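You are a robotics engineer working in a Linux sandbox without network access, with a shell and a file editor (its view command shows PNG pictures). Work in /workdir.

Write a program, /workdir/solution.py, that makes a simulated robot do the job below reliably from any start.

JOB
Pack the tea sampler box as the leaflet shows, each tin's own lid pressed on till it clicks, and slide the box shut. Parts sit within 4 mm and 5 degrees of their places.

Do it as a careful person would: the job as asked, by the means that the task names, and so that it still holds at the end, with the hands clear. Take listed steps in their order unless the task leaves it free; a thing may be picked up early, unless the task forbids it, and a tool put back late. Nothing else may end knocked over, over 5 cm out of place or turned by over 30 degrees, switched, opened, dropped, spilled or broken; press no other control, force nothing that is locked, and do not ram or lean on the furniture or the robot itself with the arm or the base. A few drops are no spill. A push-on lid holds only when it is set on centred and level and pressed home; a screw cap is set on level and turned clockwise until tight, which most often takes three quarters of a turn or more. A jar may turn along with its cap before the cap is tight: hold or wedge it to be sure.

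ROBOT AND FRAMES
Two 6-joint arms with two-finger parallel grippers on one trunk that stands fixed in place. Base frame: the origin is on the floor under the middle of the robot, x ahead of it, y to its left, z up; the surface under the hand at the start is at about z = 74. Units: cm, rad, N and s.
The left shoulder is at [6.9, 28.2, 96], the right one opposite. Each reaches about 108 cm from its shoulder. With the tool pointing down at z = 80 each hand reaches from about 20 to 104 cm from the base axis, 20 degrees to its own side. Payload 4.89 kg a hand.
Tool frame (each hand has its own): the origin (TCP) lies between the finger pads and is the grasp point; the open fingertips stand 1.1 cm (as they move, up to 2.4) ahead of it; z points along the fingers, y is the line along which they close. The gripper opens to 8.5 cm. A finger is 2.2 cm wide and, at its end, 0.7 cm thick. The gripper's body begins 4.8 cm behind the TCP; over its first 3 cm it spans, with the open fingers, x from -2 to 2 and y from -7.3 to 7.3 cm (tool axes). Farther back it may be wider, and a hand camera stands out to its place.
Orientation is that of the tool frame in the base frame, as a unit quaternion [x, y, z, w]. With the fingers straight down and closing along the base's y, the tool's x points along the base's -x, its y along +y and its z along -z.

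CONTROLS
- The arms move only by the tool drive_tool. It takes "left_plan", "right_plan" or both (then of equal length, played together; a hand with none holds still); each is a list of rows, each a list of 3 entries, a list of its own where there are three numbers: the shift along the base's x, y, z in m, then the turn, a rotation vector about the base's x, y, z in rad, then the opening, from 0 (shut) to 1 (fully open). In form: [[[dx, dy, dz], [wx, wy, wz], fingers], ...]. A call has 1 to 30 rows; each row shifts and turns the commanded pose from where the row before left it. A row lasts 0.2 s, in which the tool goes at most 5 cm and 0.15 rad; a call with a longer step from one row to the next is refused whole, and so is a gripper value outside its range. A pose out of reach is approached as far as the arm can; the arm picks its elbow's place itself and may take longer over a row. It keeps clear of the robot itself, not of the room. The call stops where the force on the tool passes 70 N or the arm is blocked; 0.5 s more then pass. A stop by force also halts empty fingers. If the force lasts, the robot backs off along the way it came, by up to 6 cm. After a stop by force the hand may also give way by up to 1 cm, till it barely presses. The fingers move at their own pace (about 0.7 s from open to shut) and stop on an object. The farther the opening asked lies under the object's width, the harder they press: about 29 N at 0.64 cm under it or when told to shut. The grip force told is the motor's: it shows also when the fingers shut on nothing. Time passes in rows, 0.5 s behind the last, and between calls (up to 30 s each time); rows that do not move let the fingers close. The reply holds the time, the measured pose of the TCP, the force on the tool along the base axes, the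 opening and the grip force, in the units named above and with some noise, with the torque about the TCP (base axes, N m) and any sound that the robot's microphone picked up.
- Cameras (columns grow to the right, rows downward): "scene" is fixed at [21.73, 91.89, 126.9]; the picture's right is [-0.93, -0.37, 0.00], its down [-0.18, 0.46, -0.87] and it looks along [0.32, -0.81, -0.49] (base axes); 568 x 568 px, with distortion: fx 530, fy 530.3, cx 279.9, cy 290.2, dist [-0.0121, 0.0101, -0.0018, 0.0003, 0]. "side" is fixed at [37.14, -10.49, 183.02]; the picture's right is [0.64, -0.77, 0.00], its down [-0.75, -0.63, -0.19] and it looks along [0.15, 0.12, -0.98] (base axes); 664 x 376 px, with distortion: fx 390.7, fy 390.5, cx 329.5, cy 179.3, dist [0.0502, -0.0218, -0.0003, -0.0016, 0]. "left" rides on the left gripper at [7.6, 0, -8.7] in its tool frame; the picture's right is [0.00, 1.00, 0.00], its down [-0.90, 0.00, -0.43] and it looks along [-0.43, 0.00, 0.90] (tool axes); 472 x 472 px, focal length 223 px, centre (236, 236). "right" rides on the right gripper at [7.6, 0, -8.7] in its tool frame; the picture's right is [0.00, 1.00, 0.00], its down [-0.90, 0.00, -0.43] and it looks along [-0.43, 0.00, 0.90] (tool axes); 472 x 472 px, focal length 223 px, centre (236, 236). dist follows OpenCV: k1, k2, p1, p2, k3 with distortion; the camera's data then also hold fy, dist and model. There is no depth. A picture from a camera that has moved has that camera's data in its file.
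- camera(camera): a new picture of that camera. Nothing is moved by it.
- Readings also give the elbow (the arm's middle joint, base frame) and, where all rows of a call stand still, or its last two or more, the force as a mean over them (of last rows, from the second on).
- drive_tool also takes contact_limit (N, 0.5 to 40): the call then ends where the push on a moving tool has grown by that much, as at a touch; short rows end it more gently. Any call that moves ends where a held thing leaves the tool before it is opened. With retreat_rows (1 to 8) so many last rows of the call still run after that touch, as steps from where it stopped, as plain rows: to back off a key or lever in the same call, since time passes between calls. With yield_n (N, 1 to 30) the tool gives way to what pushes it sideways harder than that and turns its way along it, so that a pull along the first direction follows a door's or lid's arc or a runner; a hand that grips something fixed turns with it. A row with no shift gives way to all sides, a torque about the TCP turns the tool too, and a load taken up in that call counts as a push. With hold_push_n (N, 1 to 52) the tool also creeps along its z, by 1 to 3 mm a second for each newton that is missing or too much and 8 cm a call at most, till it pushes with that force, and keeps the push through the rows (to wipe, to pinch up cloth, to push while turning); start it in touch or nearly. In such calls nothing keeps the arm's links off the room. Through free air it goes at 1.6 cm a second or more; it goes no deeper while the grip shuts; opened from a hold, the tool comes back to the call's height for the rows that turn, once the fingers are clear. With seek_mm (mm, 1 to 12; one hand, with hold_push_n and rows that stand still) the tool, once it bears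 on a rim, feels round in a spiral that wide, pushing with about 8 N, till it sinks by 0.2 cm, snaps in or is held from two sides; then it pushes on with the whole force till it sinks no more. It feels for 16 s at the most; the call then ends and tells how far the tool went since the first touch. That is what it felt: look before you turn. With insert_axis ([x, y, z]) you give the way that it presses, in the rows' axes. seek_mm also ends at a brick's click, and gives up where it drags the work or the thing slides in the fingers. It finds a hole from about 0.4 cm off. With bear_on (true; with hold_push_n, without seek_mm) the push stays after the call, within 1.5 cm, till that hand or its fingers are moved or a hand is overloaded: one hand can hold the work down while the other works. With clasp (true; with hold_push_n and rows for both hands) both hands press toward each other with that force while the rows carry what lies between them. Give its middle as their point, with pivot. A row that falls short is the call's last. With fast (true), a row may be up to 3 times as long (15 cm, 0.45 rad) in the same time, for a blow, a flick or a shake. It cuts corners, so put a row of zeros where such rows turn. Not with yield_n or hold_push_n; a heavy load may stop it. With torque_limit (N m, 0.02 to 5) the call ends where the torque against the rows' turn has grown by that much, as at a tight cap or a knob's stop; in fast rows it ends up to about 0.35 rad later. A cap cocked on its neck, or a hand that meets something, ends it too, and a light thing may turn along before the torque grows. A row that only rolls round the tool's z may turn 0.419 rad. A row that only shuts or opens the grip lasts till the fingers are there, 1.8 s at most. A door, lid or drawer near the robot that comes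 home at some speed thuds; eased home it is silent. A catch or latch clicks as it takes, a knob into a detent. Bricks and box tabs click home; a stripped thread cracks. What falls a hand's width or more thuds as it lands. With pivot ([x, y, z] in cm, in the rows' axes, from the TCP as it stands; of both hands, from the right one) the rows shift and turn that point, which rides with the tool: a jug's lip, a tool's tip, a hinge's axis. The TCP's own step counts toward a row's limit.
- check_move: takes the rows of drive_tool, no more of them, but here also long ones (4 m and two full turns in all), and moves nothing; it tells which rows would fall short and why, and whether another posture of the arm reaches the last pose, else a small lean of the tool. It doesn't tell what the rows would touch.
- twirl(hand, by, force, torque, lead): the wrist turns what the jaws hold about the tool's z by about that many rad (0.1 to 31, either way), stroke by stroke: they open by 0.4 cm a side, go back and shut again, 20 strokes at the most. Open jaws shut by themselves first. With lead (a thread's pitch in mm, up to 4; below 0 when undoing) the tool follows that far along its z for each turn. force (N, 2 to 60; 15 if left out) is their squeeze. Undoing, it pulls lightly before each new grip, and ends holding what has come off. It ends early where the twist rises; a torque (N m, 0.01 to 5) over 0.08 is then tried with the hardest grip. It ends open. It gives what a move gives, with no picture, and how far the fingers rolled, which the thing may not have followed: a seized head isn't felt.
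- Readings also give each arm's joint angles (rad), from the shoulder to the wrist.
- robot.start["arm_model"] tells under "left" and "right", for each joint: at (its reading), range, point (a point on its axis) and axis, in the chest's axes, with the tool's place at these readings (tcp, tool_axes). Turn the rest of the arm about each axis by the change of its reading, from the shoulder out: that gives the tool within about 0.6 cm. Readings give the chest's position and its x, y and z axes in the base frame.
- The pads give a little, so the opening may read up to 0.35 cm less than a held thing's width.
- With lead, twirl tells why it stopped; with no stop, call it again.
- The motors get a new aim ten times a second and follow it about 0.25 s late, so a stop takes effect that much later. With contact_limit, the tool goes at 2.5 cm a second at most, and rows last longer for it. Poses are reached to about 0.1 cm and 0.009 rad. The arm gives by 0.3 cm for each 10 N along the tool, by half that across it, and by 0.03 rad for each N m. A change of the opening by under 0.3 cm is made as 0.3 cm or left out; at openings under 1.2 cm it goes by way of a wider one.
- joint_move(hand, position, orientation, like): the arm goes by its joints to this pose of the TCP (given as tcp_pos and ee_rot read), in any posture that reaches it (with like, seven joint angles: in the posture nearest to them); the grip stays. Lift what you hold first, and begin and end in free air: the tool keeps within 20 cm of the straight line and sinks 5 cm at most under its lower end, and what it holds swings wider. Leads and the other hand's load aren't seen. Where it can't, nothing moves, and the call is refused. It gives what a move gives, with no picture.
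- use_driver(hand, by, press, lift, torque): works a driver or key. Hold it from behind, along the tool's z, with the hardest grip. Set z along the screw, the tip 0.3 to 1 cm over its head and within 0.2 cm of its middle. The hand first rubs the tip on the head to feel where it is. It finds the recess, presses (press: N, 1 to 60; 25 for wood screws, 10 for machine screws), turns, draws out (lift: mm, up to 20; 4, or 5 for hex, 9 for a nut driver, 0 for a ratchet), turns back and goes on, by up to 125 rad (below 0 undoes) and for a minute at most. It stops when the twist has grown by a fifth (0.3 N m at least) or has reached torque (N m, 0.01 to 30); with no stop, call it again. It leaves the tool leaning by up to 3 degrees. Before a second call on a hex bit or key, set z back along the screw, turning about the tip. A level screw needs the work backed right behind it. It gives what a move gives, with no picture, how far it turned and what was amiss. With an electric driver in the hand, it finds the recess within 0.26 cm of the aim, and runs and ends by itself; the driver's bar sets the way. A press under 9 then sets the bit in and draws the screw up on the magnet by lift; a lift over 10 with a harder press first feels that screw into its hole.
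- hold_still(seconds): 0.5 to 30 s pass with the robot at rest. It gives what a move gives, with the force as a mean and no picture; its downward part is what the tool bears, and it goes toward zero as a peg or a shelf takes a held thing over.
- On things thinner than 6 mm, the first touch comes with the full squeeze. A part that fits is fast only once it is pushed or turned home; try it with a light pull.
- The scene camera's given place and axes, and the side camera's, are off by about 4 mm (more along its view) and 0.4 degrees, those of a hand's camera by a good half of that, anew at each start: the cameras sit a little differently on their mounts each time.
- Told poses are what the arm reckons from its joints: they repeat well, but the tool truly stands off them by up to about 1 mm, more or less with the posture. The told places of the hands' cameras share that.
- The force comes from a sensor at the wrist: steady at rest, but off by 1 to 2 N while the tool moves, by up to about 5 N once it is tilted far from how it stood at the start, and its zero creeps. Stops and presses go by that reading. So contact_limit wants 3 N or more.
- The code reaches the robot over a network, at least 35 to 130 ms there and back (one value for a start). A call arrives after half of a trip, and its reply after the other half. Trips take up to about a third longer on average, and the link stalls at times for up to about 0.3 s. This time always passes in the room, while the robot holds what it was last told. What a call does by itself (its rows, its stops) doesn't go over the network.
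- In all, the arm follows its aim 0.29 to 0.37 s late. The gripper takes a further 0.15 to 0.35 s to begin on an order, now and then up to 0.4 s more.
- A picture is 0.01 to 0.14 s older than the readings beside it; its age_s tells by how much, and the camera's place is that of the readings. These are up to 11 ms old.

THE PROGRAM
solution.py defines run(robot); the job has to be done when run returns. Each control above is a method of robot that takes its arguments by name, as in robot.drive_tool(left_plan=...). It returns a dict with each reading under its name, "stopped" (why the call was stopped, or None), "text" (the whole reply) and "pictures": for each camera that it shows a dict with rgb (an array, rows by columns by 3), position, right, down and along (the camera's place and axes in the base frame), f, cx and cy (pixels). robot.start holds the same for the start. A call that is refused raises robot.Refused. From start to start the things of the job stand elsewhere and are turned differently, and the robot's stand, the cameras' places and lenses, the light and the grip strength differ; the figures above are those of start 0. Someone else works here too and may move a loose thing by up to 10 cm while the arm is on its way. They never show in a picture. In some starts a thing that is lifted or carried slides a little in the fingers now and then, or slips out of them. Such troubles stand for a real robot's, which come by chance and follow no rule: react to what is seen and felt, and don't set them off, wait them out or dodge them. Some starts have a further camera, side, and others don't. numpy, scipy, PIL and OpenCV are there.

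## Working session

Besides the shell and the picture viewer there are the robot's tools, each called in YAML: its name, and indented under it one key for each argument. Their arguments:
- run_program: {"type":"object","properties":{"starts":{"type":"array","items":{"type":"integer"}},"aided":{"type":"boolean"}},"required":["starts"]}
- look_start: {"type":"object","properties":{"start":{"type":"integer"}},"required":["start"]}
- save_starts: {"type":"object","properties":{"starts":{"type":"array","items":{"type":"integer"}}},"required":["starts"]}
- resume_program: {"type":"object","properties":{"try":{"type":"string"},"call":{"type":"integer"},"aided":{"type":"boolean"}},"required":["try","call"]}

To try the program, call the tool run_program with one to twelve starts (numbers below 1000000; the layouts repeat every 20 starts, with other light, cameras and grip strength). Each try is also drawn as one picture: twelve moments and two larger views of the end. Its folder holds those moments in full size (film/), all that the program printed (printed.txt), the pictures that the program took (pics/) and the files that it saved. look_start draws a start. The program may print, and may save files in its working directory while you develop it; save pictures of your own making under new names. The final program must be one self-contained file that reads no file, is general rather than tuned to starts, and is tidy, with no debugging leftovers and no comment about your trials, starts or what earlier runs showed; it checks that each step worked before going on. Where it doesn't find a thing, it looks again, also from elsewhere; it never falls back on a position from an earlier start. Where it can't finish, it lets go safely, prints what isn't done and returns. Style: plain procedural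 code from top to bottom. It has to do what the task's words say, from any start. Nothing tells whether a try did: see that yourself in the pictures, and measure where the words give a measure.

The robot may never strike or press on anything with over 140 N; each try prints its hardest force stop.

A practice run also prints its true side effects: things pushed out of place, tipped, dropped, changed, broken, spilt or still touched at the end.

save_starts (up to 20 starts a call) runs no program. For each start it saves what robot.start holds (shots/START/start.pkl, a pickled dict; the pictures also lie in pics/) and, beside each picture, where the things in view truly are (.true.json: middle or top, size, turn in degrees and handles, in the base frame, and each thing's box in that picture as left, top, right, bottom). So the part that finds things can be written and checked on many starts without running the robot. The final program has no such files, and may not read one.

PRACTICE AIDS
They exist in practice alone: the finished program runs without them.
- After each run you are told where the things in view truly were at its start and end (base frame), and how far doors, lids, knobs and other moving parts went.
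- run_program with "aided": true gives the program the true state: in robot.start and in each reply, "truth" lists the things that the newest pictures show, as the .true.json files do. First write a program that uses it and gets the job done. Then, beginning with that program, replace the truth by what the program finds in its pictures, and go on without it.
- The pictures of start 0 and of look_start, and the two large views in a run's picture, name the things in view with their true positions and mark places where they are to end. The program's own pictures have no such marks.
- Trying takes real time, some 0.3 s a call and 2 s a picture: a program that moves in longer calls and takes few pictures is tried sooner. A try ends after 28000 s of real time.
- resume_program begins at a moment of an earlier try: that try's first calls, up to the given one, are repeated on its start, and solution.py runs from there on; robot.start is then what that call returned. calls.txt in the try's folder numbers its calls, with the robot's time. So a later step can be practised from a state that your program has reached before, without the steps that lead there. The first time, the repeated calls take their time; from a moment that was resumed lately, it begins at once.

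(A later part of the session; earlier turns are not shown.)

```bash
cd /workdir && cat src/e_search.py
```

```text
# ---------------------------------------------------------------- finding things

def clear_at(job, view, at):
    """1 for the pixels (a 2-d array of them) that lie in the picture and clear of the fingers."""
    coarse = np.stack(np.meshgrid(*[np.arange(0, len(view.rgb), 4.0)] * 2), -1)
    rays = np.dstack([(coarse - view.centre) / view.f, np.ones(coarse.shape[:2])])
    clear = in_sight(job, view, apply(eye(job, view), 30 * rays.reshape(-1, 3))).reshape(coarse.shape[:2])
    return cv2.remap(np.uint8(clear), at[..., 0] / 4, at[..., 1] / 4, cv2.INTER_NEAREST)


def from_above(job, view, xs, ys, z):
    """The picture laid onto a level grid at height z, and where on it the view is clear."""
    camera = eye(job, view)
    points = apply(inverse(camera), np.stack(np.broadcast_arrays(xs[:, None], ys[None, :], z), -1))
    at = pixels(view, points).astype(np.float32)
    blur = 0.4 * view.f * (xs[1] - xs[0]) / (camera[2, 3] - z)
    return sample(cv2.GaussianBlur(view.rgb, (0, 0), blur), at), clear_at(job, view, at)


def edge_map(job, views, xs, ys, z):
    """The edges at height z on which the views agree, as complex numbers with twice the edge's direction."""
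    total, count = 0, 0
    for view in views:
        image, clear = from_above(job, view, xs, ys, z)
        along_x, along_y = np.gradient(image, axis=(0, 1))
        field = -((along_x + 1j * along_y) ** 2).sum(2)
        total, count = total + clear * field / (np.abs(field) + 60), count + clear
    return gaussian_filter(total / (count + 0.2), 1.0).astype(np.complex64)


def search(job, views, thing, area, count, turn=360.0):
    """The likeliest poses of a thing that stands on the table within an area (x0, x1, y0, y1), with their scores."""
    table = job.table[views[0].hand]
    edges = thing.edges[(np.abs(thing.edges[:, 5]) < 0.5) & (thing.edges[:, 2] > 0.2) & (thing.edges[:, 6] != THIN_LINE)]
    edges = edges[::1 + len(edges) // 120]
    places, ways, levels = edges[:, 0] + 1j * edges[:, 1], edges[:, 3] + 1j * edges[:, 4], np.round(2 * edges[:, 2]) / 2
    pad = int(4 * np.abs(places).max()) + 2
    xs, ys = (np.arange(low - pad / 4, high + pad / 4, 0.25) for low, high in (area[:2], area[2:]))
    maps = {level: edge_map(job, views, xs, ys, table + edges[levels == level, 2].mean()) for level in set(levels)}
    yaws = np.linspace(0, turn, max(1, int(np.radians(turn) * pad / 3)), endpoint=False)
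    scores = []
    for spin in np.exp(1j * np.radians(yaws)):
        cells = np.round(4 * np.c_[(spin * places).real, (spin * places).imag]).astype(int)
        scores.append(sum((maps[level][pad + i:i - pad:2, pad + j:j - pad:2] * np.complex64(np.conj(spin * way) ** 2)).real
                          for (i, j), way, level in zip(cells, ways, levels)) / len(edges))
    scores = np.array(scores)
    peaks = np.argwhere((scores == maximum_filter(scores, (7, 9, 9), mode=("wrap", "nearest", "nearest"))) & (scores > 0.05))
    peaks = sorted(peaks, key=lambda peak: -scores[tuple(peak)])[:count]
    return [(frame(xs[pad + 2 * i], ys[pad + 2 * j], table, yaws[k]), scores[k, i, j]) for k, i, j in peaks]


def best_fit(job, views, thing, area, turn=360.0):
    """The pose of a thing within an area, and how sure it is (0 to 1)."""
    best = None, 0.0
    for pose, score in search(job, views, thing, area, 3, turn):
        pose, support = fit(job, views, thing, pose, [0.5, 0.5, 0, 0, 0, 0.05 * (turn > 0)])
        best = max(best, (pose, (score + support) / 2), key=itemgetter(1))
    return best


def around(pose, reach):
    x, y = pose[:2, 3]
    return x - reach, x + reach, y - reach, y + reach


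def colours_at(job, view, points):
    points = points[in_sight(job, view, points)]
    return sample(view.rgb, pixels(view, apply(inverse(eye(job, view)), points))[None])[0] if len(points) else points


def tint(job, views, pose, z):
    """The colour on top of a round thing in the view with the least glare, and the share of it that glare leaves."""
    points = apply(pose, np.vstack([circle(radius, z, 12)[:, :3] for radius in (0.6, 1.0, 1.4)]))
    seen = [colours_at(job, view, points) / job.grey[view.hand] for view in views]
    colours = [np.median(colours, 0) for colours in seen if len(colours) > 0.6 * len(points)] or [np.ones(3)]
    colour = min(colours, key=min) + 0.03
    return np.log(colour[[0, 2]] / colour[1]), min(1.0, (0.62 / colour.min()) ** 2)


def mismatch(name, colour, strength):
    """How far a colour is from that of the named tin or cap; another one's is about 1 away."""
    return np.linalg.norm(colour - strength * np.array(COLOURS[name])) / (0.25 if name.endswith("tin") else 0.9)


def over_box(job, pose):
    x, y, _ = np.abs(apply(inverse(job.box), pose[:3, 3]))
    return x < 12.5 and y < 7.5


def find_round_things(job, views, names):
    """Shares out the round things in the views among the named tins and caps."""
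    spots = []
    for kind, thing, z in (("tin", TIN, TIN_HEIGHT - 0.5), ("cap", CAP, CAP_HEIGHT)):
        for pose, score in search(job, views, thing, WORK_AREA, 40, 0.0):
            if score > 0.33 and not over_box(job, pose):
                spot = next((spot for spot in spots if any(apart(pose, seen[0]) < 3.5 for seen in spot.values())), None)
                if spot is None:
                    spots.append(spot := {})
                spot.setdefault(kind, (pose, score, *tint(job, views, pose, z)))
    costs = np.zeros((len(names), len(spots) + len(names)))
    for row, name in enumerate(names):
        for column, spot in enumerate(spots):
            if name[-3:] in spot:
                _, score, colour, strength = spot[name[-3:]]
                least = 0.25 if name.endswith("tin") else 0.42
                costs[row, column] = min(0.0, least - score + 0.4 * mismatch(name, colour, strength) ** 2)
    return {names[row]: spots[column][names[row][-3:]][0]
            for row, column in zip(*linear_sum_assignment(costs)) if costs[row, column] < 0}


def find_loose_things(job, views):
    """Updates the places of the loose parts that stand upright on the table or in the rack. Returns their names."""
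    found = find_round_things(job, views, [name for name in job.loose if name in COLOURS])
    racked = [name for name in DIVIDERS if name in job.loose and (job.rack is None or name not in job.lost)]
    if racked:
        rack, sure = best_fit(job, views, rack_shape(racked), WORK_AREA if job.rack is None else around(job.rack, 12))
        if sure > 0.5:
            job.rack = rack
            found.update({name: rack @ rack_place(name) for name in racked})
    for name in {"scoop", "sliding lid"} & set(job.loose):
        pose, sure = best_fit(job, views, PARTS[name].seen, WORK_AREA)
        if sure > 0.5 and not over_box(job, pose):
            found[name] = pose
    job.loose.update(found)
    return set(found)


def find_box(job, views, area):
    """Once parts hide the marks on its floor, the box's ends are told apart by how it stood before."""
    pose, sure = best_fit(job, views, EMPTY_BOX if job.box is None else FILLED_BOX, area)
    if sure > 0.5:
        turned = job.box is not None and abs(wrap(yaw_of(pose) - yaw_of(job.box))) > 90
        job.box = pose @ frame(yaw=180.0 * turned)
    return sure > 0.5


def find_leaflet(job, views):
    """It leans back behind the box. Its foot is found first, then its sides."""
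    foot, sure = best_fit(job, views, LEAFLET, (job.box[0, 3], WORK_AREA[1], -45, 45))
    if sure > 0.5:
        foot = foot @ frame(yaw=180.0 * (foot[0, 0] < 0))
        job.leaflet = fit_widely(job, views, LEAFLET, foot, [0.5, 0.5, 0, 0, 0, 0.02], [frame(y=y) for y in range(-7, 8)])[0]


def overview(job, hand, shift):
    """Pictures of this hand's half of the table."""
    park(job, OTHER[hand])
    job.fingers[hand] = FULL_OPENING
    return [look(job, hand, tool_at(x + shift, SIDE[hand] * (y - shift), job.table[hand] + 35.0))
            for x, y in ((78, 24), (64, 33), (50, 20), (37, 32))]


def table_colour(job, views):
    points = np.array([(x, y, job.table[views[0].hand]) for x in range(45, 75, 2) for y in range(-35, 36, 2)])
    return np.median(np.vstack([colours_at(job, view, points) for view in views]), 0)


def survey(job, shifts):
    """Finds the box, the leaflet and the loose parts, looking again from elsewhere while one is missing."""
    views = []
    for shift in shifts:
        for hand in HANDS:
            own = overview(job, hand, shift)
            if hand not in job.grey:
                calibrate_on_fingers(job, hand, own)
                job.grey[hand] = table_colour(job, own)
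            views += own
        if not find_box(job, views, WORK_AREA):
            continue
        if job.leaflet is None:
            find_leaflet(job, views)
        job.lost = set(job.loose) - find_loose_things(job, views)
        if not job.lost:
            break
    if job.box is None:
        raise Trouble("cannot find the box")


def mark_out_table(job):
    points = [apply(pose, corners_of(thing)) for pose, thing in things(job) if pose is not job.leaflet]
    points += [] if job.leaflet is None else [apply(job.leaflet, LEAFLET.edges[:, :3])]
    job.ground = ConvexHull(np.vstack(points)[:, :2]).equations


def calibrate(job, hand):
    park(job, OTHER[hand])
    centre = apply(job.box, (0, 0, 3.0))
    for turn in (0, 30):
        views = [look(job, hand, viewpoint(centre, height, yaw + turn)) for height, yaw in ((36, 0), (24, 80), (24, -80), (22, 0))]
        if find_box(job, views[:1], around(job.box, 12)) and calibrate_on_box(job, hand, views) > 0.7:
            return
        centre = apply(job.box, (0, 0, 3.0))
    raise Trouble("cannot measure the box")


def refind_box(job, views, covers=()):
    """Follows the small shifts of the box, as this hand reckons its place. Returns whether it is still there."""
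    box = raised(job.box, job.table[views[0].hand] - job.box[2, 3])
    offsets = [frame(x, y) for x, y in ((0.6, 0), (-0.6, 0), (0, 0.6), (0, -0.6))]
    box, support = fit_widely(job, views, FILLED_BOX, box, [0.5, 0.5, 0, 0, 0, 0.03], offsets, covers)
    if support > 0.55:
        job.box = box
    return support > 0.55


def follow_box(job, hand):
    """Looks from higher up for the box when it has been moved."""
    views = [look(job, hand, viewpoint(apply(job.box, (0, 0, RIM)), height, heading(job.aim[hand]))) for height in (24, 32)]
    if not (find_box(job, views, around(job.box, 12)) and refind_box(job, views)):
        raise Trouble("the box is not where it was")


# ---------------------------------------------------------------- finding a part that lies askew

VOXEL = 0.25


def paint_in(job, view, name):
    """How much each pixel has a colour of this part: a tin's or cap's paint or tea, or else light wood."""
    colours = view.rgb / job.grey[view.hand] + 0.03
    hues = np.log(colours[..., ::2] / colours[..., 1:2]) @ (1, 1j)

    def likeness(colour, spread):
        ratios = hues / complex(*colour)
        return np.float32(np.clip(1.3 * ratios.real, 0, 1) * np.exp(-(np.angle(ratios) / spread) ** 2))

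    if name in COLOURS:
        return np.maximum(likeness(COLOURS[name], 0.5), likeness(COLOURS[name[:-3] + "cap"], 0.5))
    if name == "sliding lid":
        return likeness(DARK_WOOD, 0.6)
    return likeness(LIGHT_WOOD, 0.25) * np.float32(np.clip(5 * colours[..., 1] - 1, 0, 1))


def edge_field(job, views, corner, size, known):
    """For each cell of a block of space, a matrix M such that d M d tells how well the views agree on an edge along d,
    and how well they agree on the part's paint. Cells on known things are left empty, cells inside speak against edges."""
    points = corner + VOXEL * np.indices(size, np.float32).reshape(3, -1).T
    field, paint, count = np.zeros((len(points), 3, 3), np.float32), 0.0, 0.5
    for view in views:
        camera = eye(job, view)
        local = apply(inverse(camera), points).astype(np.float32)
        at = pixels(view, local).astype(np.float32).reshape(size[0], -1, 2)
        along_y, along_x = np.gradient(cv2.GaussianBlur(view.rgb, (0, 0), 0.6), axis=(0, 1))
        doubled = ((along_x + 1j * along_y) ** 2).sum(2)
        doubled /= np.abs(doubled) + 30
        doubled = (sample(np.float32(doubled.real), at) + 1j * sample(np.float32(doubled.imag), at)).ravel()
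        cos, sin, clear = np.cos(np.angle(doubled) / 2), np.sin(np.angle(doubled) / 2), clear_at(job, view, at).ravel()
        normal = unit(np.c_[cos, sin, -(cos * local[:, 0] + sin * local[:, 1]) / local[:, 2]])
        for sign, vectors in ((1, np.cross(normal, unit(local))), (-1, normal)):
            vectors = np.float32(vectors @ camera[:3, :3].T * np.sqrt(np.abs(doubled) * clear)[:, None])
            field += sign * vectors[:, :, None] * vectors[:, None, :]
        paint = paint + clear * sample(view.paint, at).ravel()
        count = count + clear
    field, paint = field / np.float32(np.maximum(count, 3))[:, None, None], paint / np.maximum(count, 3)
    for (margin, value), (pose, thing) in product(((0.25, 0.0), (-0.15, -0.5)), known):
        local = apply(inverse(pose), points)
        near = np.flatnonzero(((local > corners_of(thing).min(0) - 0.3) & (local < corners_of(thing).max(0) + 0.3)).all(1))
        for block in thing.blocks:
            inside = near[((local[near] > block[0::2] - margin) & (local[near] < block[1::2] + margin)).all(1)]
            field[inside], paint[inside] = value * np.eye(3), 0.0
    return SimpleNamespace(corner=corner, edges=field.reshape(*size, 3, 3), paint=paint.reshape(size))


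def pose_scores(field, edges, marks, turns, places):
    """How well the field bears out edges and marks of paint, for many poses at once. The upper ones count most."""
    scores = []
    for first in range(0, len(turns), 5000):
        turned = np.float32(turns[first:first + 5000].as_matrix()).transpose(0, 2, 1)
        points, ways = np.float32(np.vstack([edges[:, :3], marks[:, :3]])) @ turned, np.float32(edges[:, 3:6]) @ turned
        cells = np.round((points + places[first:first + 5000, None] - field.corner) / VOXEL).astype(int)
        inside = ((cells >= 0) & (cells < field.paint.shape)).all(2)
        on_edges, on_marks = np.split((cells * inside[..., None]).transpose(2, 0, 1), [len(edges)], axis=2)
        values = np.hstack([np.einsum("pei,peij,pej->pe", ways, field.edges[tuple(on_edges)], ways),
                            (field.paint[tuple(on_marks)] - 0.3) * marks[:, 3]])
        scores.append((values * inside * np.clip(1 + points[..., 2] / 2, 0.2, 1.5) - (cells[..., 2] < -2)).mean(1))
    return np.concatenate(scores)


def spread_out(places, scores, size, each):
    """The indices of the best few in each cube of this size, the best first."""
    order = np.argsort(-scores)
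    _, cubes = np.unique(np.floor(places[order] / size) @ (1e6, 1e3, 1), return_inverse=True)
    by_cube = np.argsort(cubes, kind="stable")
    ranks = np.arange(len(order)) - np.searchsorted(cubes[by_cube], cubes[by_cube])
    return order[np.sort(by_cube[ranks < each])]


def likely_poses(field, part, count):
    """Lays the part's edges at random onto the strongest edges in the field, then improves the best of those poses."""
    chance = np.random.default_rng(0)
    edges = part.whole.edges[chance.permutation(len(part.whole.edges))[:70]] - [*part.middle, 0, 0, 0, 0]
    marks = PAINT[part.kind] - [*part.middle, 0]
    cells = np.argwhere(((field.edges ** 2).sum((3, 4)) > 0.05) & (field.paint > 0))
    if len(cells) < 30:
        return []
    strengths, ways = np.linalg.eigh(field.edges[tuple(cells.T)])
    promise = strengths[:, 2] * np.minimum(gaussian_filter(field.paint, 4)[tuple(cells.T)], 0.25)
    seeds = chance.choice(spread_out(cells, promise, 8, 40)[:2500], 200000)
    own, seen = edges[chance.integers(len(edges), size=len(seeds))], ways[seeds, :, 2]
    turns = (Rotation.from_rotvec(seen * chance.uniform(-np.pi, np.pi, (len(seeds), 1)))
             * Rotation.from_rotvec(np.pi * unit(own[:, 3:6] + seen * chance.choice((-1, 1), (len(seeds), 1)))))
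    places = field.corner + VOXEL * cells[seeds] - turns.apply(own[:, :3])
    best = spread_out(places, pose_scores(field, edges, marks, turns, places), 1.0, 8)[:600]
    turns, places, size = turns[best], places[best], np.abs(edges[:, :3]).max()
    scores = pose_scores(field, edges, marks, turns, places)
    for scatter in np.linspace(0.3, 0.04, 150):
        tried_turns = Rotation.from_rotvec(chance.normal(0, scatter / size, places.shape)) * turns
        tried_places = places + chance.normal(0, 0.7 * scatter, places.shape)
        tried = pose_scores(field, edges, marks, tried_turns, tried_places)
        better = tried > scores
        turns = Rotation.from_quat(np.where(better[:, None], tried_turns.as_quat(), turns.as_quat()))
        places[better], scores[better] = tried_places[better], tried[better]
    return [nudge(np.r_[places[index], turns[index].as_rotvec()]) for index in spread_out(places, scores, 1.0, 1)[:count]]


def paint_share(job, views, name, pose, covers):
    """How much of a part at this pose shows its colour where it should."""
    marks = PAINT[PARTS[name].kind]
    points, found = apply(pose, marks[marks[:, 3] > 0, :3]), [np.zeros(5)]
    for view in views:
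        seen = in_sight(job, view, points, [(pose, PARTS[name].whole), *covers])
        found.append(sample(view.paint, pixels(view, apply(inverse(eye(job, view)), points))[None])[0][seen])
    return np.concatenate(found).mean()


def laid_flat(name, pose, level):
    """The nearest pose in which the part rests on a level surface, and which of its axes then points up."""
    part, up = PARTS[name], pose[2, :3]
    pose = pose @ frame(yaw=np.degrees(np.arctan2(up[1], up[0])) * (name in COLOURS))
    axis = np.abs(pose[2, :3]).argmax()
    upright, middle = pose[:3, axis] * np.sign(pose[2, axis]), apply(pose, part.middle)
    pose = nudge([0, 0, 0, *np.pi * unit(upright + (0, 0, 1))]) @ nudge([0, 0, 0, *np.pi * upright]) @ pose
    shift = middle - apply(pose, part.middle)
    return frame(*shift[:2], level - apply(pose, corners_of(part.seen))[:, 2].min()) @ pose, np.eye(3)[axis]


def weigh(job, views, name, pose, known, up=None):
    """Fits a part near a pose, freely or as resting with its axis up. Returns how believable the result is, and its pose.
    It should show its edges and its paint, and neither hover nor reach into other things."""
    part, table = PARTS[name], job.table[views[0].hand]
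    spread = [0.3, 0.3, 0.3, 0.1, 0.1, 0.1] if up is None else np.r_[0.3 - 0.27 * up, 0.003 + 0.1 * up]
    pose, support = fit(job, views, part.whole, pose, spread, (3, 2, 1.5), known)
    seen = np.mean([len(edges_in_sight(job, view, part.whole, pose, known)) for view in views]) / len(part.whole.edges)
    paint = paint_share(job, views, name, pose, known)
    points = apply(pose, np.vstack([part.whole.edges[:, :3], part.middle]))
    neighbour = gap(points, known)
    room = min(neighbour, points[:, 2].min() - table)
    sunk = np.mean(gaps(0.7 * points + 0.3 * points[-1], known) < 0.05)
    doubt = max(0.0, abs(room) - 0.3) / 2 + (up is None) * (0.02 + 0.06 * (neighbour > 0.4))
    doubt += 3 * max(0.0, 0.12 - paint) + max(0.0, sunk - 0.3)
    return 2 * (support - 0.5) * seen + min(paint, 0.5) / 2 - doubt, pose


def find_askew(job, views, name, place):
    """How believable the best pose is for a part that lies anyhow near a place, and that pose."""
    part, table = PARTS[name], job.table[views[0].hand]
    known = [(pose, thing) for pose, thing in things(job, name) if apart(pose, place) < 36]
    for view in views:
        view.paint = paint_in(job, view, name)
    field = edge_field(job, views, np.array([place[0, 3] - 14, place[1, 3] - 14, table + 0.3]), (112, 112, 44), known)
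    poses = [middle @ frame(*-part.middle) for middle in likely_poses(field, part, 20)]
    poses += [pose for pose, _ in search(job, views, part.seen, around(place, 12), 4, 360.0 * (name not in COLOURS))]
    poses += [job.box @ seat for seat in part.seats[:1] if over_box(job, place)]
    trials = [weigh(job, views, name, pose, known) for pose in poses]
    flips = [frame(*part.middle, pitch=pitch, roll=roll) @ frame(*-part.middle)
             for pitch in (0, 180) for roll in (0, 180)[:1 if name in COLOURS else 2]]
    for (_, pose), flip in product(sorted(trials, key=itemgetter(0))[-4:], flips):
        trials.append(weigh(job, views, name, pose @ flip, known))
        pose, up = laid_flat(name, trials[-1][1], table + FLOOR * over_box(job, pose))
        trials.append(weigh(job, views, name, pose, known, up))
    return max(trials, key=itemgetter(0), default=(0.0, None))


def look_around(job, place):
    """Close views of a place from all sides, steep and slanting by turns."""
    hand = hand_for(job, place)
    point, job.fingers[hand] = (*place[:2, 3], job.table[hand] + 2), FULL_OPENING
    ahead = -wrist_angle(hand, tool_at(*point))
    tools = [viewpoint(point, height, ahead + turn, slant)
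             for turn, (height, slant) in zip(np.linspace(-150, 150, 8), cycle([(23, 14), (19, 32)]))]
    return [look(job, hand, tool) for tool in tools if leaflet_gap(job, apply(tool, bulk(job, hand))) > 2]


def relocate(job, name):
    """Looks over the whole table, then closely wherever the part may be."""
    last = job.loose[name]
    survey(job, [0.0])
    grid = np.array(list(product(range(WORK_AREA[0] + 14, WORK_AREA[1], 18), range(WORK_AREA[2] + 12, WORK_AREA[3], 18))))
    places = [frame(x, y) for x, y in grid[inland(job, grid) > -12]]
    places.sort(key=lambda place: apart(place, job.box if last is None else last))
    best = 0.0, None
    for count, place in enumerate([job.loose[name]] * (name not in job.lost) + [last] * (last is not None) + places):
        views = look_around(job, place)
        if len(views) >= 3:
            refind_box(job, views)
            best = max(best, find_askew(job, views, name, place), key=itemgetter(0))
        if best[0] > max(0.25, 0.36 - 0.04 * count):
            break
    if best[0] < 0.25:
        raise Trouble(f"cannot find the {name}")
    job.loose[name] = best[1]
    job.lost.discard(name)
```

```bash
cd /workdir && cat src/d_vision.py; cat dev/trace.py; cat dev/ed.py; cat dev/lg.sh; cat dev/exp.txt
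```

```text
# ---------------------------------------------------------------- seeing

def camera_pose(picture):
    axes = np.array([picture["right"], picture["down"], picture["along"]], float).T
    pose = frame(*picture["position"])
    pose[:3, :3] = Rotation.from_matrix(axes).as_matrix()
    return pose


def take(job, hand):
    """A picture from a hand's camera, with the tool's pose and opening at that moment."""
    picture = job.robot.camera(camera=hand)["pictures"][hand]
    return SimpleNamespace(hand=hand, rgb=cv2.GaussianBlur(np.asarray(picture["rgb"], np.float32), (0, 0), 0.7),
                           tool=camera_pose(picture) @ inverse(job.told_mount[hand]), width=opening(job, hand),
                           f=picture["f"], centre=np.array([picture["cx"], picture["cy"]]) - 0.5)


def eye(job, view):
    return view.tool @ job.mount[view.hand]


def pixels(view, points):
    """Where points in the camera's frame show."""
    return view.centre + view.f * points[..., :2] / np.maximum(points[..., 2:], 0.1)


def sample(image, at):
    at = np.asarray(at, np.float32)
    return cv2.remap(image, at[..., 0], at[..., 1], cv2.INTER_CUBIC, borderMode=cv2.BORDER_REPLICATE)


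def hidden(origin, points, blocks):
    """Which points the blocks hide from an eye at origin."""
    rays = origin - points
    rays[np.abs(rays) < 1e-9] = 1e-9
    low = (blocks[None, :, 0::2] + 0.04 - points[:, None]) / rays[:, None]
    high = (blocks[None, :, 1::2] - 0.04 - points[:, None]) / rays[:, None]
    enter, leave = np.minimum(low, high).max(2), np.maximum(low, high).min(2)
    return ((leave > enter) & (leave > 0) & (enter < 1)).any(1)


def in_sight(job, view, points, covers=()):
    """Which points (base frame) the picture shows. Covers are the poses and shapes of things that may be in the way."""
    camera = eye(job, view)
    at = pixels(view, apply(inverse(camera), points))
    seen = (at.min(1) > 5) & (at.max(1) < len(view.rgb) - 6)
    for pose, blocks in [(view.tool, gripper_blocks(view.width))] + [(pose, thing.blocks) for pose, thing in covers]:
        seen &= ~hidden(apply(inverse(pose), camera[:3, 3]), apply(inverse(pose), points), blocks)
    return seen


def edges_in_sight(job, view, thing, pose, covers=()):
    points = thing.edges[:, :3]
    seen = in_sight(job, view, apply(pose, points), [(pose, thing), *covers])
    if thing.outline:
        beyond = 2 * points - apply(inverse(pose), eye(job, view)[:3, 3])
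        seen &= ~hidden(beyond, points, thing.blocks) | (thing.edges[:, 6] != ANY_STEP)
    return thing.edges[seen]


def find_edges(view, to_camera, edges, reach):
    """Looks across each edge for its step in colour or its thin line. Returns the pixel, the normal and a weight."""
    at = pixels(view, apply(to_camera, edges[:, :3]))
    along = unit(pixels(view, apply(to_camera, edges[:, :3] + 0.02 * edges[:, 3:6])) - at)
    normal = along[:, ::-1] * [1, -1]
    offsets = np.arange(-reach - 2, reach + 2.01, 0.25)
    across = at[:, None] + offsets[None, :, None] * normal[:, None]
    profile = sum(sample(view.rgb, across + k * along[:, None]) for k in (-1.2, 0, 1.2)) / 3
    change, offsets = profile[:, 8:-4] - profile[:, 4:-8], offsets[7:-7]
    steps = np.linalg.norm(change, axis=2) * ((change.sum(2) <= 0) | (edges[:, 6:] != DARK_ON_LEFT))
    lines = np.sqrt(np.maximum(((profile[:, 6:-6] - profile[:, :-12]) * (profile[:, 6:-6] - profile[:, 12:])).sum(2), 0))
    slope = np.where(edges[:, 6:] == THIN_LINE, 2 * lines, steps)
    before, middle, after = slope[:, :-2], slope[:, 1:-1], slope[:, 2:]
    score = np.where((middle > before) & (middle >= after), middle * np.exp(-0.85 * (offsets / reach) ** 2), 0)
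    best = np.arange(len(at)), score.argmax(1)
    vertex = (before[best] - after[best]) / (2 * (before[best] - 2 * middle[best] + after[best]) - 1e-6)
    found = at + (offsets[best[1]] + 0.25 * np.clip(vertex, -0.5, 0.5))[:, None] * normal
    return found, normal, np.where(score[best] > 2.5, np.minimum(1.0, middle[best] / 14), 0) ** 2


def align(terms, layout, spread, reaches, guess=0.0):
    """Finds the unknowns that lay edges onto pictures. Terms are pairs of a view and edges; layout(unknowns) gives
    each term's transform into its camera. Returns the unknowns and, for each term, which edges are confirmed."""
    spread = np.array(spread, float)
    x = np.zeros(len(spread)) + guess
    for reach in reaches:
        found = [find_edges(view, to_camera, edges, reach)
                 for (view, edges), to_camera in zip(terms, layout(x * spread))]
        strength = np.concatenate([weights for _, _, weights in found])

        def misses(trial):
            return np.concatenate([((pixels(view, apply(to_camera, edges[:, :3])) - at) * normal).sum(1) for
                                   (view, edges), to_camera, (at, normal, _) in zip(terms, layout(trial * spread), found)])

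        slopes = np.stack([(misses(x + step) - misses(x)) / 0.01 for step in 0.01 * np.eye(len(x))], 1)
        for _ in range(5):
            miss = misses(x)
            weighted = slopes.T * strength / (1 + (miss / (0.28 * reach)) ** 2)
            x = x - np.linalg.solve(weighted @ slopes + 0.5 * np.eye(len(x)), weighted @ miss + 0.5 * x)
    confirmed = (np.abs(misses(x)) < 0.8) & (strength > 0.1)
    return x * spread, np.split(confirmed, np.cumsum([len(edges) for _, edges in terms])[:-1])


def fit(job, views, thing, pose, spread, reaches=(4, 2.5, 1.5), covers=()):
    """Refines a thing's pose. Spread tells how far each shift and turn (rad), in its own frame, may be off.
    Returns the pose and the share of its edges that the pictures confirm."""
    terms = [(view, edges_in_sight(job, view, thing, pose, covers)) for view in views]
    terms = [(view, edges) for view, edges in terms if len(edges) >= 6]
    if not terms:
        return pose, 0.0
    to_cameras = [inverse(eye(job, view)) @ pose for view, _ in terms]
    step, confirmed = align(terms, lambda x: [to_camera @ nudge(x) for to_camera in to_cameras], spread, reaches)
    return pose @ nudge(step), float(np.concatenate(confirmed).mean())


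def fit_widely(job, views, thing, pose, spread, offsets, covers=()):
    """The best of several fits that begin at these offsets from the pose; the pose itself is given a head start."""
    trials = [fit(job, views, thing, pose @ offset, spread, (5, 3, 1.5), covers) for offset in [np.eye(4), *offsets]]
    return max(trials, key=lambda trial: trial[1] + 0.08 * (trial is trials[0]))


def viewpoint(point, height, yaw, ahead=9.0):
    """The tool pose whose camera, that high above the point, sees it so many degrees ahead of straight down."""
    return tool_at(*point[:2], point[2] + height - 8.7, yaw) @ frame(x=height * np.tan(np.radians(ahead)) - 7.6)


def look(job, hand, tool):
    """Takes a picture from this pose, or from as near to it as the arm reaches."""
    towards_ease = unit(np.array([50, SIDE[hand] * 30, tool[2, 3]]) - tool[:3, 3])
    tools = [frame(*(distance * towards_ease)) @ tool for distance in range(30)]
    attempt(job, travel, hand, next((tool for tool in tools if posture(hand, tool)[1] > 3.0), tool))
    rest(job, hand)
    return take(job, hand)


def calibrate_on_fingers(job, hand, views):
    """Works out how the camera sits on its hand from the open fingers."""
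    terms, mount = [(view, OPEN_PADS) for view in views], job.told_mount[hand]
    trials = [align(terms, lambda x: [inverse(mount @ nudge(x))] * len(terms), MOUNT_SPREAD, (5, 3.5, 2.5, 1.5),
                    [a, b, 0, 0, 0, 0]) for a in (0, -1, 1) for b in (0, -1, 1)]
    job.mount[hand] = mount @ nudge(max(trials, key=lambda trial: np.mean(trial[1]))[0])


def calibrate_on_box(job, hand, views):
    """Refines that with several sights of the empty box. Returns the share of its edges that are confirmed."""
    mount, box = job.mount[hand], job.box
    terms = [(view, OPEN_PADS) for view in views] * 2
    terms += [(view, edges_in_sight(job, view, EMPTY_BOX, box)) for view in views]

    def layout(x):
        to_camera = inverse(mount @ nudge(x[:6]))
        placed = box @ nudge([*x[6:9], 0, 0, x[9]])
        return [to_camera] * 2 * len(views) + [to_camera @ inverse(view.tool) @ placed for view in views]

    x, confirmed = align(terms, layout, MOUNT_SPREAD + [1.0, 1.0, 1.0, 0.05], (4, 2.5, 1.5, 1.5))
    job.mount[hand], job.box = mount @ nudge(x[:6]), box @ nudge([*x[6:9], 0, 0, x[9]])
    job.table[hand] = job.box[2, 3]
    return float(np.concatenate(confirmed[-len(views):]).mean())




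# ================= development tracing (not part of the final program)
import pickle, sys, time, base64, zlib, traceback
np.set_printoptions(precision=2, suppress=True, linewidth=200)
DEV = SimpleNamespace(calls=0, job=None, fits=[], drops={}, log=[], finds=[], armed=None, truth=None, tries=8, go_on=False, most=1400)
def say(*a): DEV.log.append(' '.join(map(str, a)))
class Counting:
    def __init__(s, r): s.r = r; s.start = r.start; s.Refused = r.Refused
    def __getattr__(s, k):
        f = getattr(s.r, k)
        def g(**kw):
            DEV.calls += 1; j = DEV.job
            if DEV.calls > DEV.most: raise KeyboardInterrupt('too many calls')
            h = 'left' if 'left_plan' in kw or kw.get('hand') == 'left' else 'right'
            cut = None
            if k == 'drive_tool' and DEV.armed and j.grips[h] and 'contact_limit' not in kw and len(kw[h + '_plan']) > 5:
                rows = kw[h + '_plan']; cut = max(1, min(len(rows) - 1, int(DEV.armed * len(rows)) - 2)); DEV.armed = None
                j.fingers[h] = j.grips[h].width + 0.7
                rows = (rows + [[[0, 0, 0], [0, 0, 0], 0]] * 3)[:min(30, cut + 4)]
                kw[h + '_plan'] = rows[:cut] + [[a, b, j.fingers[h] / FULL_OPENING] for a, b, _ in rows[cut:]]
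            out = f(**kw)
            if k == 'camera': DEV.truth = out.get('truth')
            if cut: out['stopped'] = 'TEST DROP: the held thing left the tool'
            if k != 'camera':
                lim = kw.get('contact_limit')
                if lim or out['stopped'] or out.get('heard'):
                    p = np.array(out[h + '_tcp_pos']); q = apply(inverse(j.box), p) if j and j.box is not None else p
                    say(f"  #{DEV.calls} {h[0]} lim {lim} box{q} F{np.array(out[h + '_ft_force'])} w{out[h + '_gripper_width']} {(out['stopped'] or '').replace('the force on the tool changed by as much as was asked', 'TOUCH').replace('stopped in ', '').split('; the commanded')[0][:200]} {out.get('heard') or ''}")
            return out
        return g
_begin = begin
def begin(robot):
    if hasattr(DEV, 'chance'):
        rng = np.random.default_rng(int(np.asarray(robot.start['pictures']['left']['rgb']).sum()))
        DEV.drops = {n: [float(rng.uniform(*DEV.span))] for n in ORDER if rng.uniform() < DEV.chance.get(PARTS[n].kind, 0)}
    DEV.job = _begin(Counting(robot)); return DEV.job
_take = take
def take(job, hand):
    v = _take(job, hand); v.call = DEV.calls; v.truth = DEV.truth
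    if v.truth: true_places(v.truth)
    return v
DEV.told = {}
def true_places(truth):
    b = next((t for t in truth if t['name'] == 'sampler box'), None)
    if b is None: return
    B = inverse(frame(*b['centre'][:2], 74, b['yaw'])); out = []
    for t in truth:
        p = apply(B, t['centre']); n = t['name']
        if n == 'sampler box' or abs(p[0]) > 12 or abs(p[1]) > 7 or p[2] > 6.5: continue
        if n[:-4] in CELLS: g = CELLS[n[:-4]]
        elif n == 'long divider': g = (LONG_SEAT, 0)
        elif n == 'short divider': g = (min(SHORT_SEATS, key=lambda s: abs(s - p[0])), 0); n += str(g[0])
        elif n == 'caddy scoop': g = (9.2, 0)
        elif n == 'sliding lid': g = (.2, 0)
        else: continue
        d = np.r_[p[:2] - g, p[2]]
        if n not in DEV.told or np.abs(DEV.told[n] - d).max() > 0.12:
            DEV.told[n] = d; out.append(f"{n} ({d[0]:.2f} {d[1]:.2f} z{d[2]:.1f} t{t['tilt']}" + (f" y{wrap(t['yaw'] - b['yaw']):.0f})" if n[:-4] not in CELLS else ")"))
        DEV.last = getattr(DEV, 'last', {}); DEV.last[n] = (d, t['tilt'])
    if out: say(f"  #{DEV.calls} TRUE", '; '.join(out))
def _name(th):
    return next((k for k, v in globals().items() if v is th), 'other')
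def _logged(fn):
    def g(job, views, thing, pose, *a, **k):
        p, s = fn(job, views, thing, pose, *a, **k); who = sys._getframe(1).f_code.co_name
        if who not in ('fit_widely', 'best_fit', 'weigh', '<listcomp>') and not (who == 'look_over' and fn is _fit):
            d = twist(pose, p); d[3:] *= 57.3
            for v in views: DEV.fits.append((v.call, v.hand, _name(thing), pose, p, s, v.width, job.mount[v.hand], job.told_mount[v.hand]))
            say(f"  #{views[-1].call} {who} {_name(thing)} {s:.2f} {d}")
        return p, s
    return g
_fit = fit; fit = _logged(fit); fit_widely = _logged(fit_widely)
def _state(job): return {k: v for k, v in vars(job).items() if k not in ('robot', 'now')}
def _traced(name):
    f = globals()[name]
    def g(job, *a, **k):
        words = [x for x in a if isinstance(x, (str, int, float))]
        if name in STEPS_SAVED:
            pickle.dump(_state(job), open(f'state_{DEV.calls}.pkl', 'wb')); say(f"#{DEV.calls} t={job.now['clock']:.0f} {name} {words}")
        if name == 'find_askew':
            pickle.dump((_state(job), [SimpleNamespace(**{**vars(v), 'rgb': np.uint8(np.round(v.rgb))}) for v in a[0]], a[1], a[2]), open(f'find_{DEV.calls}.pkl', 'wb'))
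        if name == 'put_in' and DEV.drops.get(a[0].name): DEV.armed = DEV.drops[a[0].name].pop(0)
        t = time.time()
        try: out = f(job, *a, **k)
        except (TypeError, ValueError, KeyError, AttributeError, IndexError, NameError) as e:
            if not hasattr(e, 'told'): print(traceback.format_exc()[-400:]); e.told = 1
            raise
        except Trouble as e:
            if name == 'pack' and DEV.go_on: print('SKIPPED', a[0], e); job.loose.pop(a[0], 0); job.packed[a[0]] = PARTS[a[0]].seats[0]; return
            if not hasattr(e, 'told'): say(f"  #{DEV.calls} TROUBLE in {name}: {e}"); e.told = 1
            raise
        if name == 'find_askew': say(f"  #{DEV.calls} found {time.time() - t:.0f}s", None if out[1] is None else f"{out[0]:.2f} base{apply(out[1], PARTS[a[1]].middle)} box{apply(inverse(job.box) @ out[1], PARTS[a[1]].middle)} tilt {tilt_of(out[1]):.0f} yaw {yaw_of(out[1]):.0f}")
        if name == 'plan_drag': say(f"  drag {time.time() - t:.0f}s", out and f"{out[0]} at box{apply(inverse(job.box), out[1][:3, 3])} by box{job.box[:3, :3].T @ out[2][:3, 3]}")
        if name == 'pinches_on' and out and sys._getframe(1).f_code.co_name != 'plan_drag': say(f"  pinches {len(out)} {time.time() - t:.0f}s", out and f"best {out[0][0]:.2f} w{out[0][2]}")
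        if name == 'plan_handover': say(f"  handover {time.time() - t:.0f}s", out and f"ease {out[0][0]:.2f} w{out[0][2]} pinch at {out[0][1][:3, 3]} z {out[0][1][:3, 2]} meet {out[3][:3, 3]}")
        if name == 'set_fingers' and job.fingers[a[0]] < out - 0.15: say(f"  #{DEV.calls} {a[0][0]} fingers {a[1]:.2f} -> {out} grip {job.now[a[0] + '_grip_force']}")
        if name == 'set_fingers' and np.linalg.norm(job.now[a[0] + '_ft_force']) > 3: say(f"  #{DEV.calls} {a[0][0]} opened {a[1]:.2f} -> {out} F{np.array(job.now[a[0] + '_ft_force'])}")
        if name == 'survey': say('  box', job.box[:3, 3], round(yaw_of(job.box), 1), 'lost', job.lost)
        if name == 'tint' and sys._getframe(1).f_code.co_name == 'check_kind': n = job.grips[a[0][0].hand].name; say('  kind', n, {k[:4]: round(float(mismatch(k, *out)), 2) for k in COLOURS if k[-3:] == n[-3:]}, round(float(out[1]), 2))
        if name == 'turn_for_lid' and out: say('  turn', out)
        return out
    globals()[name] = g
STEPS_SAVED = ['mend_tin', 'survey', 'pack', 'relocate', 'make_room_for_lid', 'fetch_askew', 'insert_lid']
for _k in STEPS_SAVED + ['set_fingers', 'find_askew', 'put_in', 'fetch', 'press_cap', 'pinches_on', 'plan_handover', 'plan_drag', 'centre_tin', 'lift_lying_tin', 'turn_for_lid', 'free_hands', 'tint']: _traced(_k)
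INSERTS['lid'] = insert_lid
_run = run
def run(robot):
    try:
        (resumed if 'resumed' in globals() else _run)(robot)
    except BaseException:
        e = traceback.format_exc(); print(e[-40:] if 'too many calls' in e else e[-330:])
    pickle.dump(_state(DEV.job), open(f'state_{DEV.calls}.pkl', 'wb')); pickle.dump(DEV.fits, open('fits.pkl', 'wb')); open('log.txt', 'w').write('\n'.join(DEV.log) + '\n')
    print('calls', DEV.calls, 'clock', DEV.job.now['clock'])
    if hasattr(DEV, 'last'): print('off:', ' '.join(f"{n[:3]}{n[-3:]} {np.hypot(*d[:2]):.2f}" for n, (d, t) in DEV.last.items() if np.hypot(*d[:2]) > 0.25 or t > 2))
def restore(robot, blob, calls):
    job = SimpleNamespace(robot=Counting(robot), now=robot.start, **pickle.loads(zlib.decompress(base64.b64decode(blob))))
    job.drags = getattr(job, 'drags', [])
    DEV.job = job; DEV.calls = calls; return job
import glob,sys
def sub(old,new,count=1):
    hits=[f for f in sorted(glob.glob('/workdir/src/*.py')) if old in open(f).read()]
    n=sum(open(f).read().count(old) for f in hits)
    if n==0 or (count and n!=count): print('!!! MATCHES',n,repr(old[:70])); return
    for f in hits: s=open(f).read(); open(f,'w').write(s.replace(old,new))
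def func(name,new):
    import re
    for f in sorted(glob.glob('/workdir/src/*.py')):
        s=open(f).read(); m=re.search(r'^def '+name+r'\(.*?(?=^\S|\Z)',s,re.S|re.M)
        if m:
            m=re.search(r'^def '+name+r'\(.*?\n(?=\n\n|\Z)',s,re.S|re.M)
            open(f,'w').write(s[:m.start()]+(new.strip('\n')+'\n' if new else '')+s[m.end()+(0 if new else 2):]); return
    print('!!! NO FUNC',name)
#!/bin/bash
# lg.sh run from to : log lines by call number
awk -v a=$2 -v b=$3 '{ if (match($0,/#[0-9]+/)) n=substr($0,RSTART+1,RLENGTH-1)+0; if (n>=a && n<=b) print substr($0,1,170) }' /workdir/runs/$1*/log.txt
def rep(t): print(t, "tip", apply(inverse(job.box)@tool_pose(job,h),(0,0,tip_length(opening(job,h)))), "w",opening(job,h), "F", job.box[:3,:3].T@np.array(job.now[h+"_ft_force"]), job.now[h+"_grip_force"], str(job.now["stopped"])[:20])
def at(u,v,z,w,yaw=-90): return job.box@tool_at(u,v,z+tip_length(w),yaw)
def tru():
    v=take(job,h); b=next(t for t in v.truth if t["name"]=="sampler box"); print("TRUE",[(apply(inverse(frame(*b["centre"][:2],74,b["yaw"])),t["centre"]),t["tilt"]) for t in v.truth if t["name"]==name])
take_on(job,h,job.box)
```

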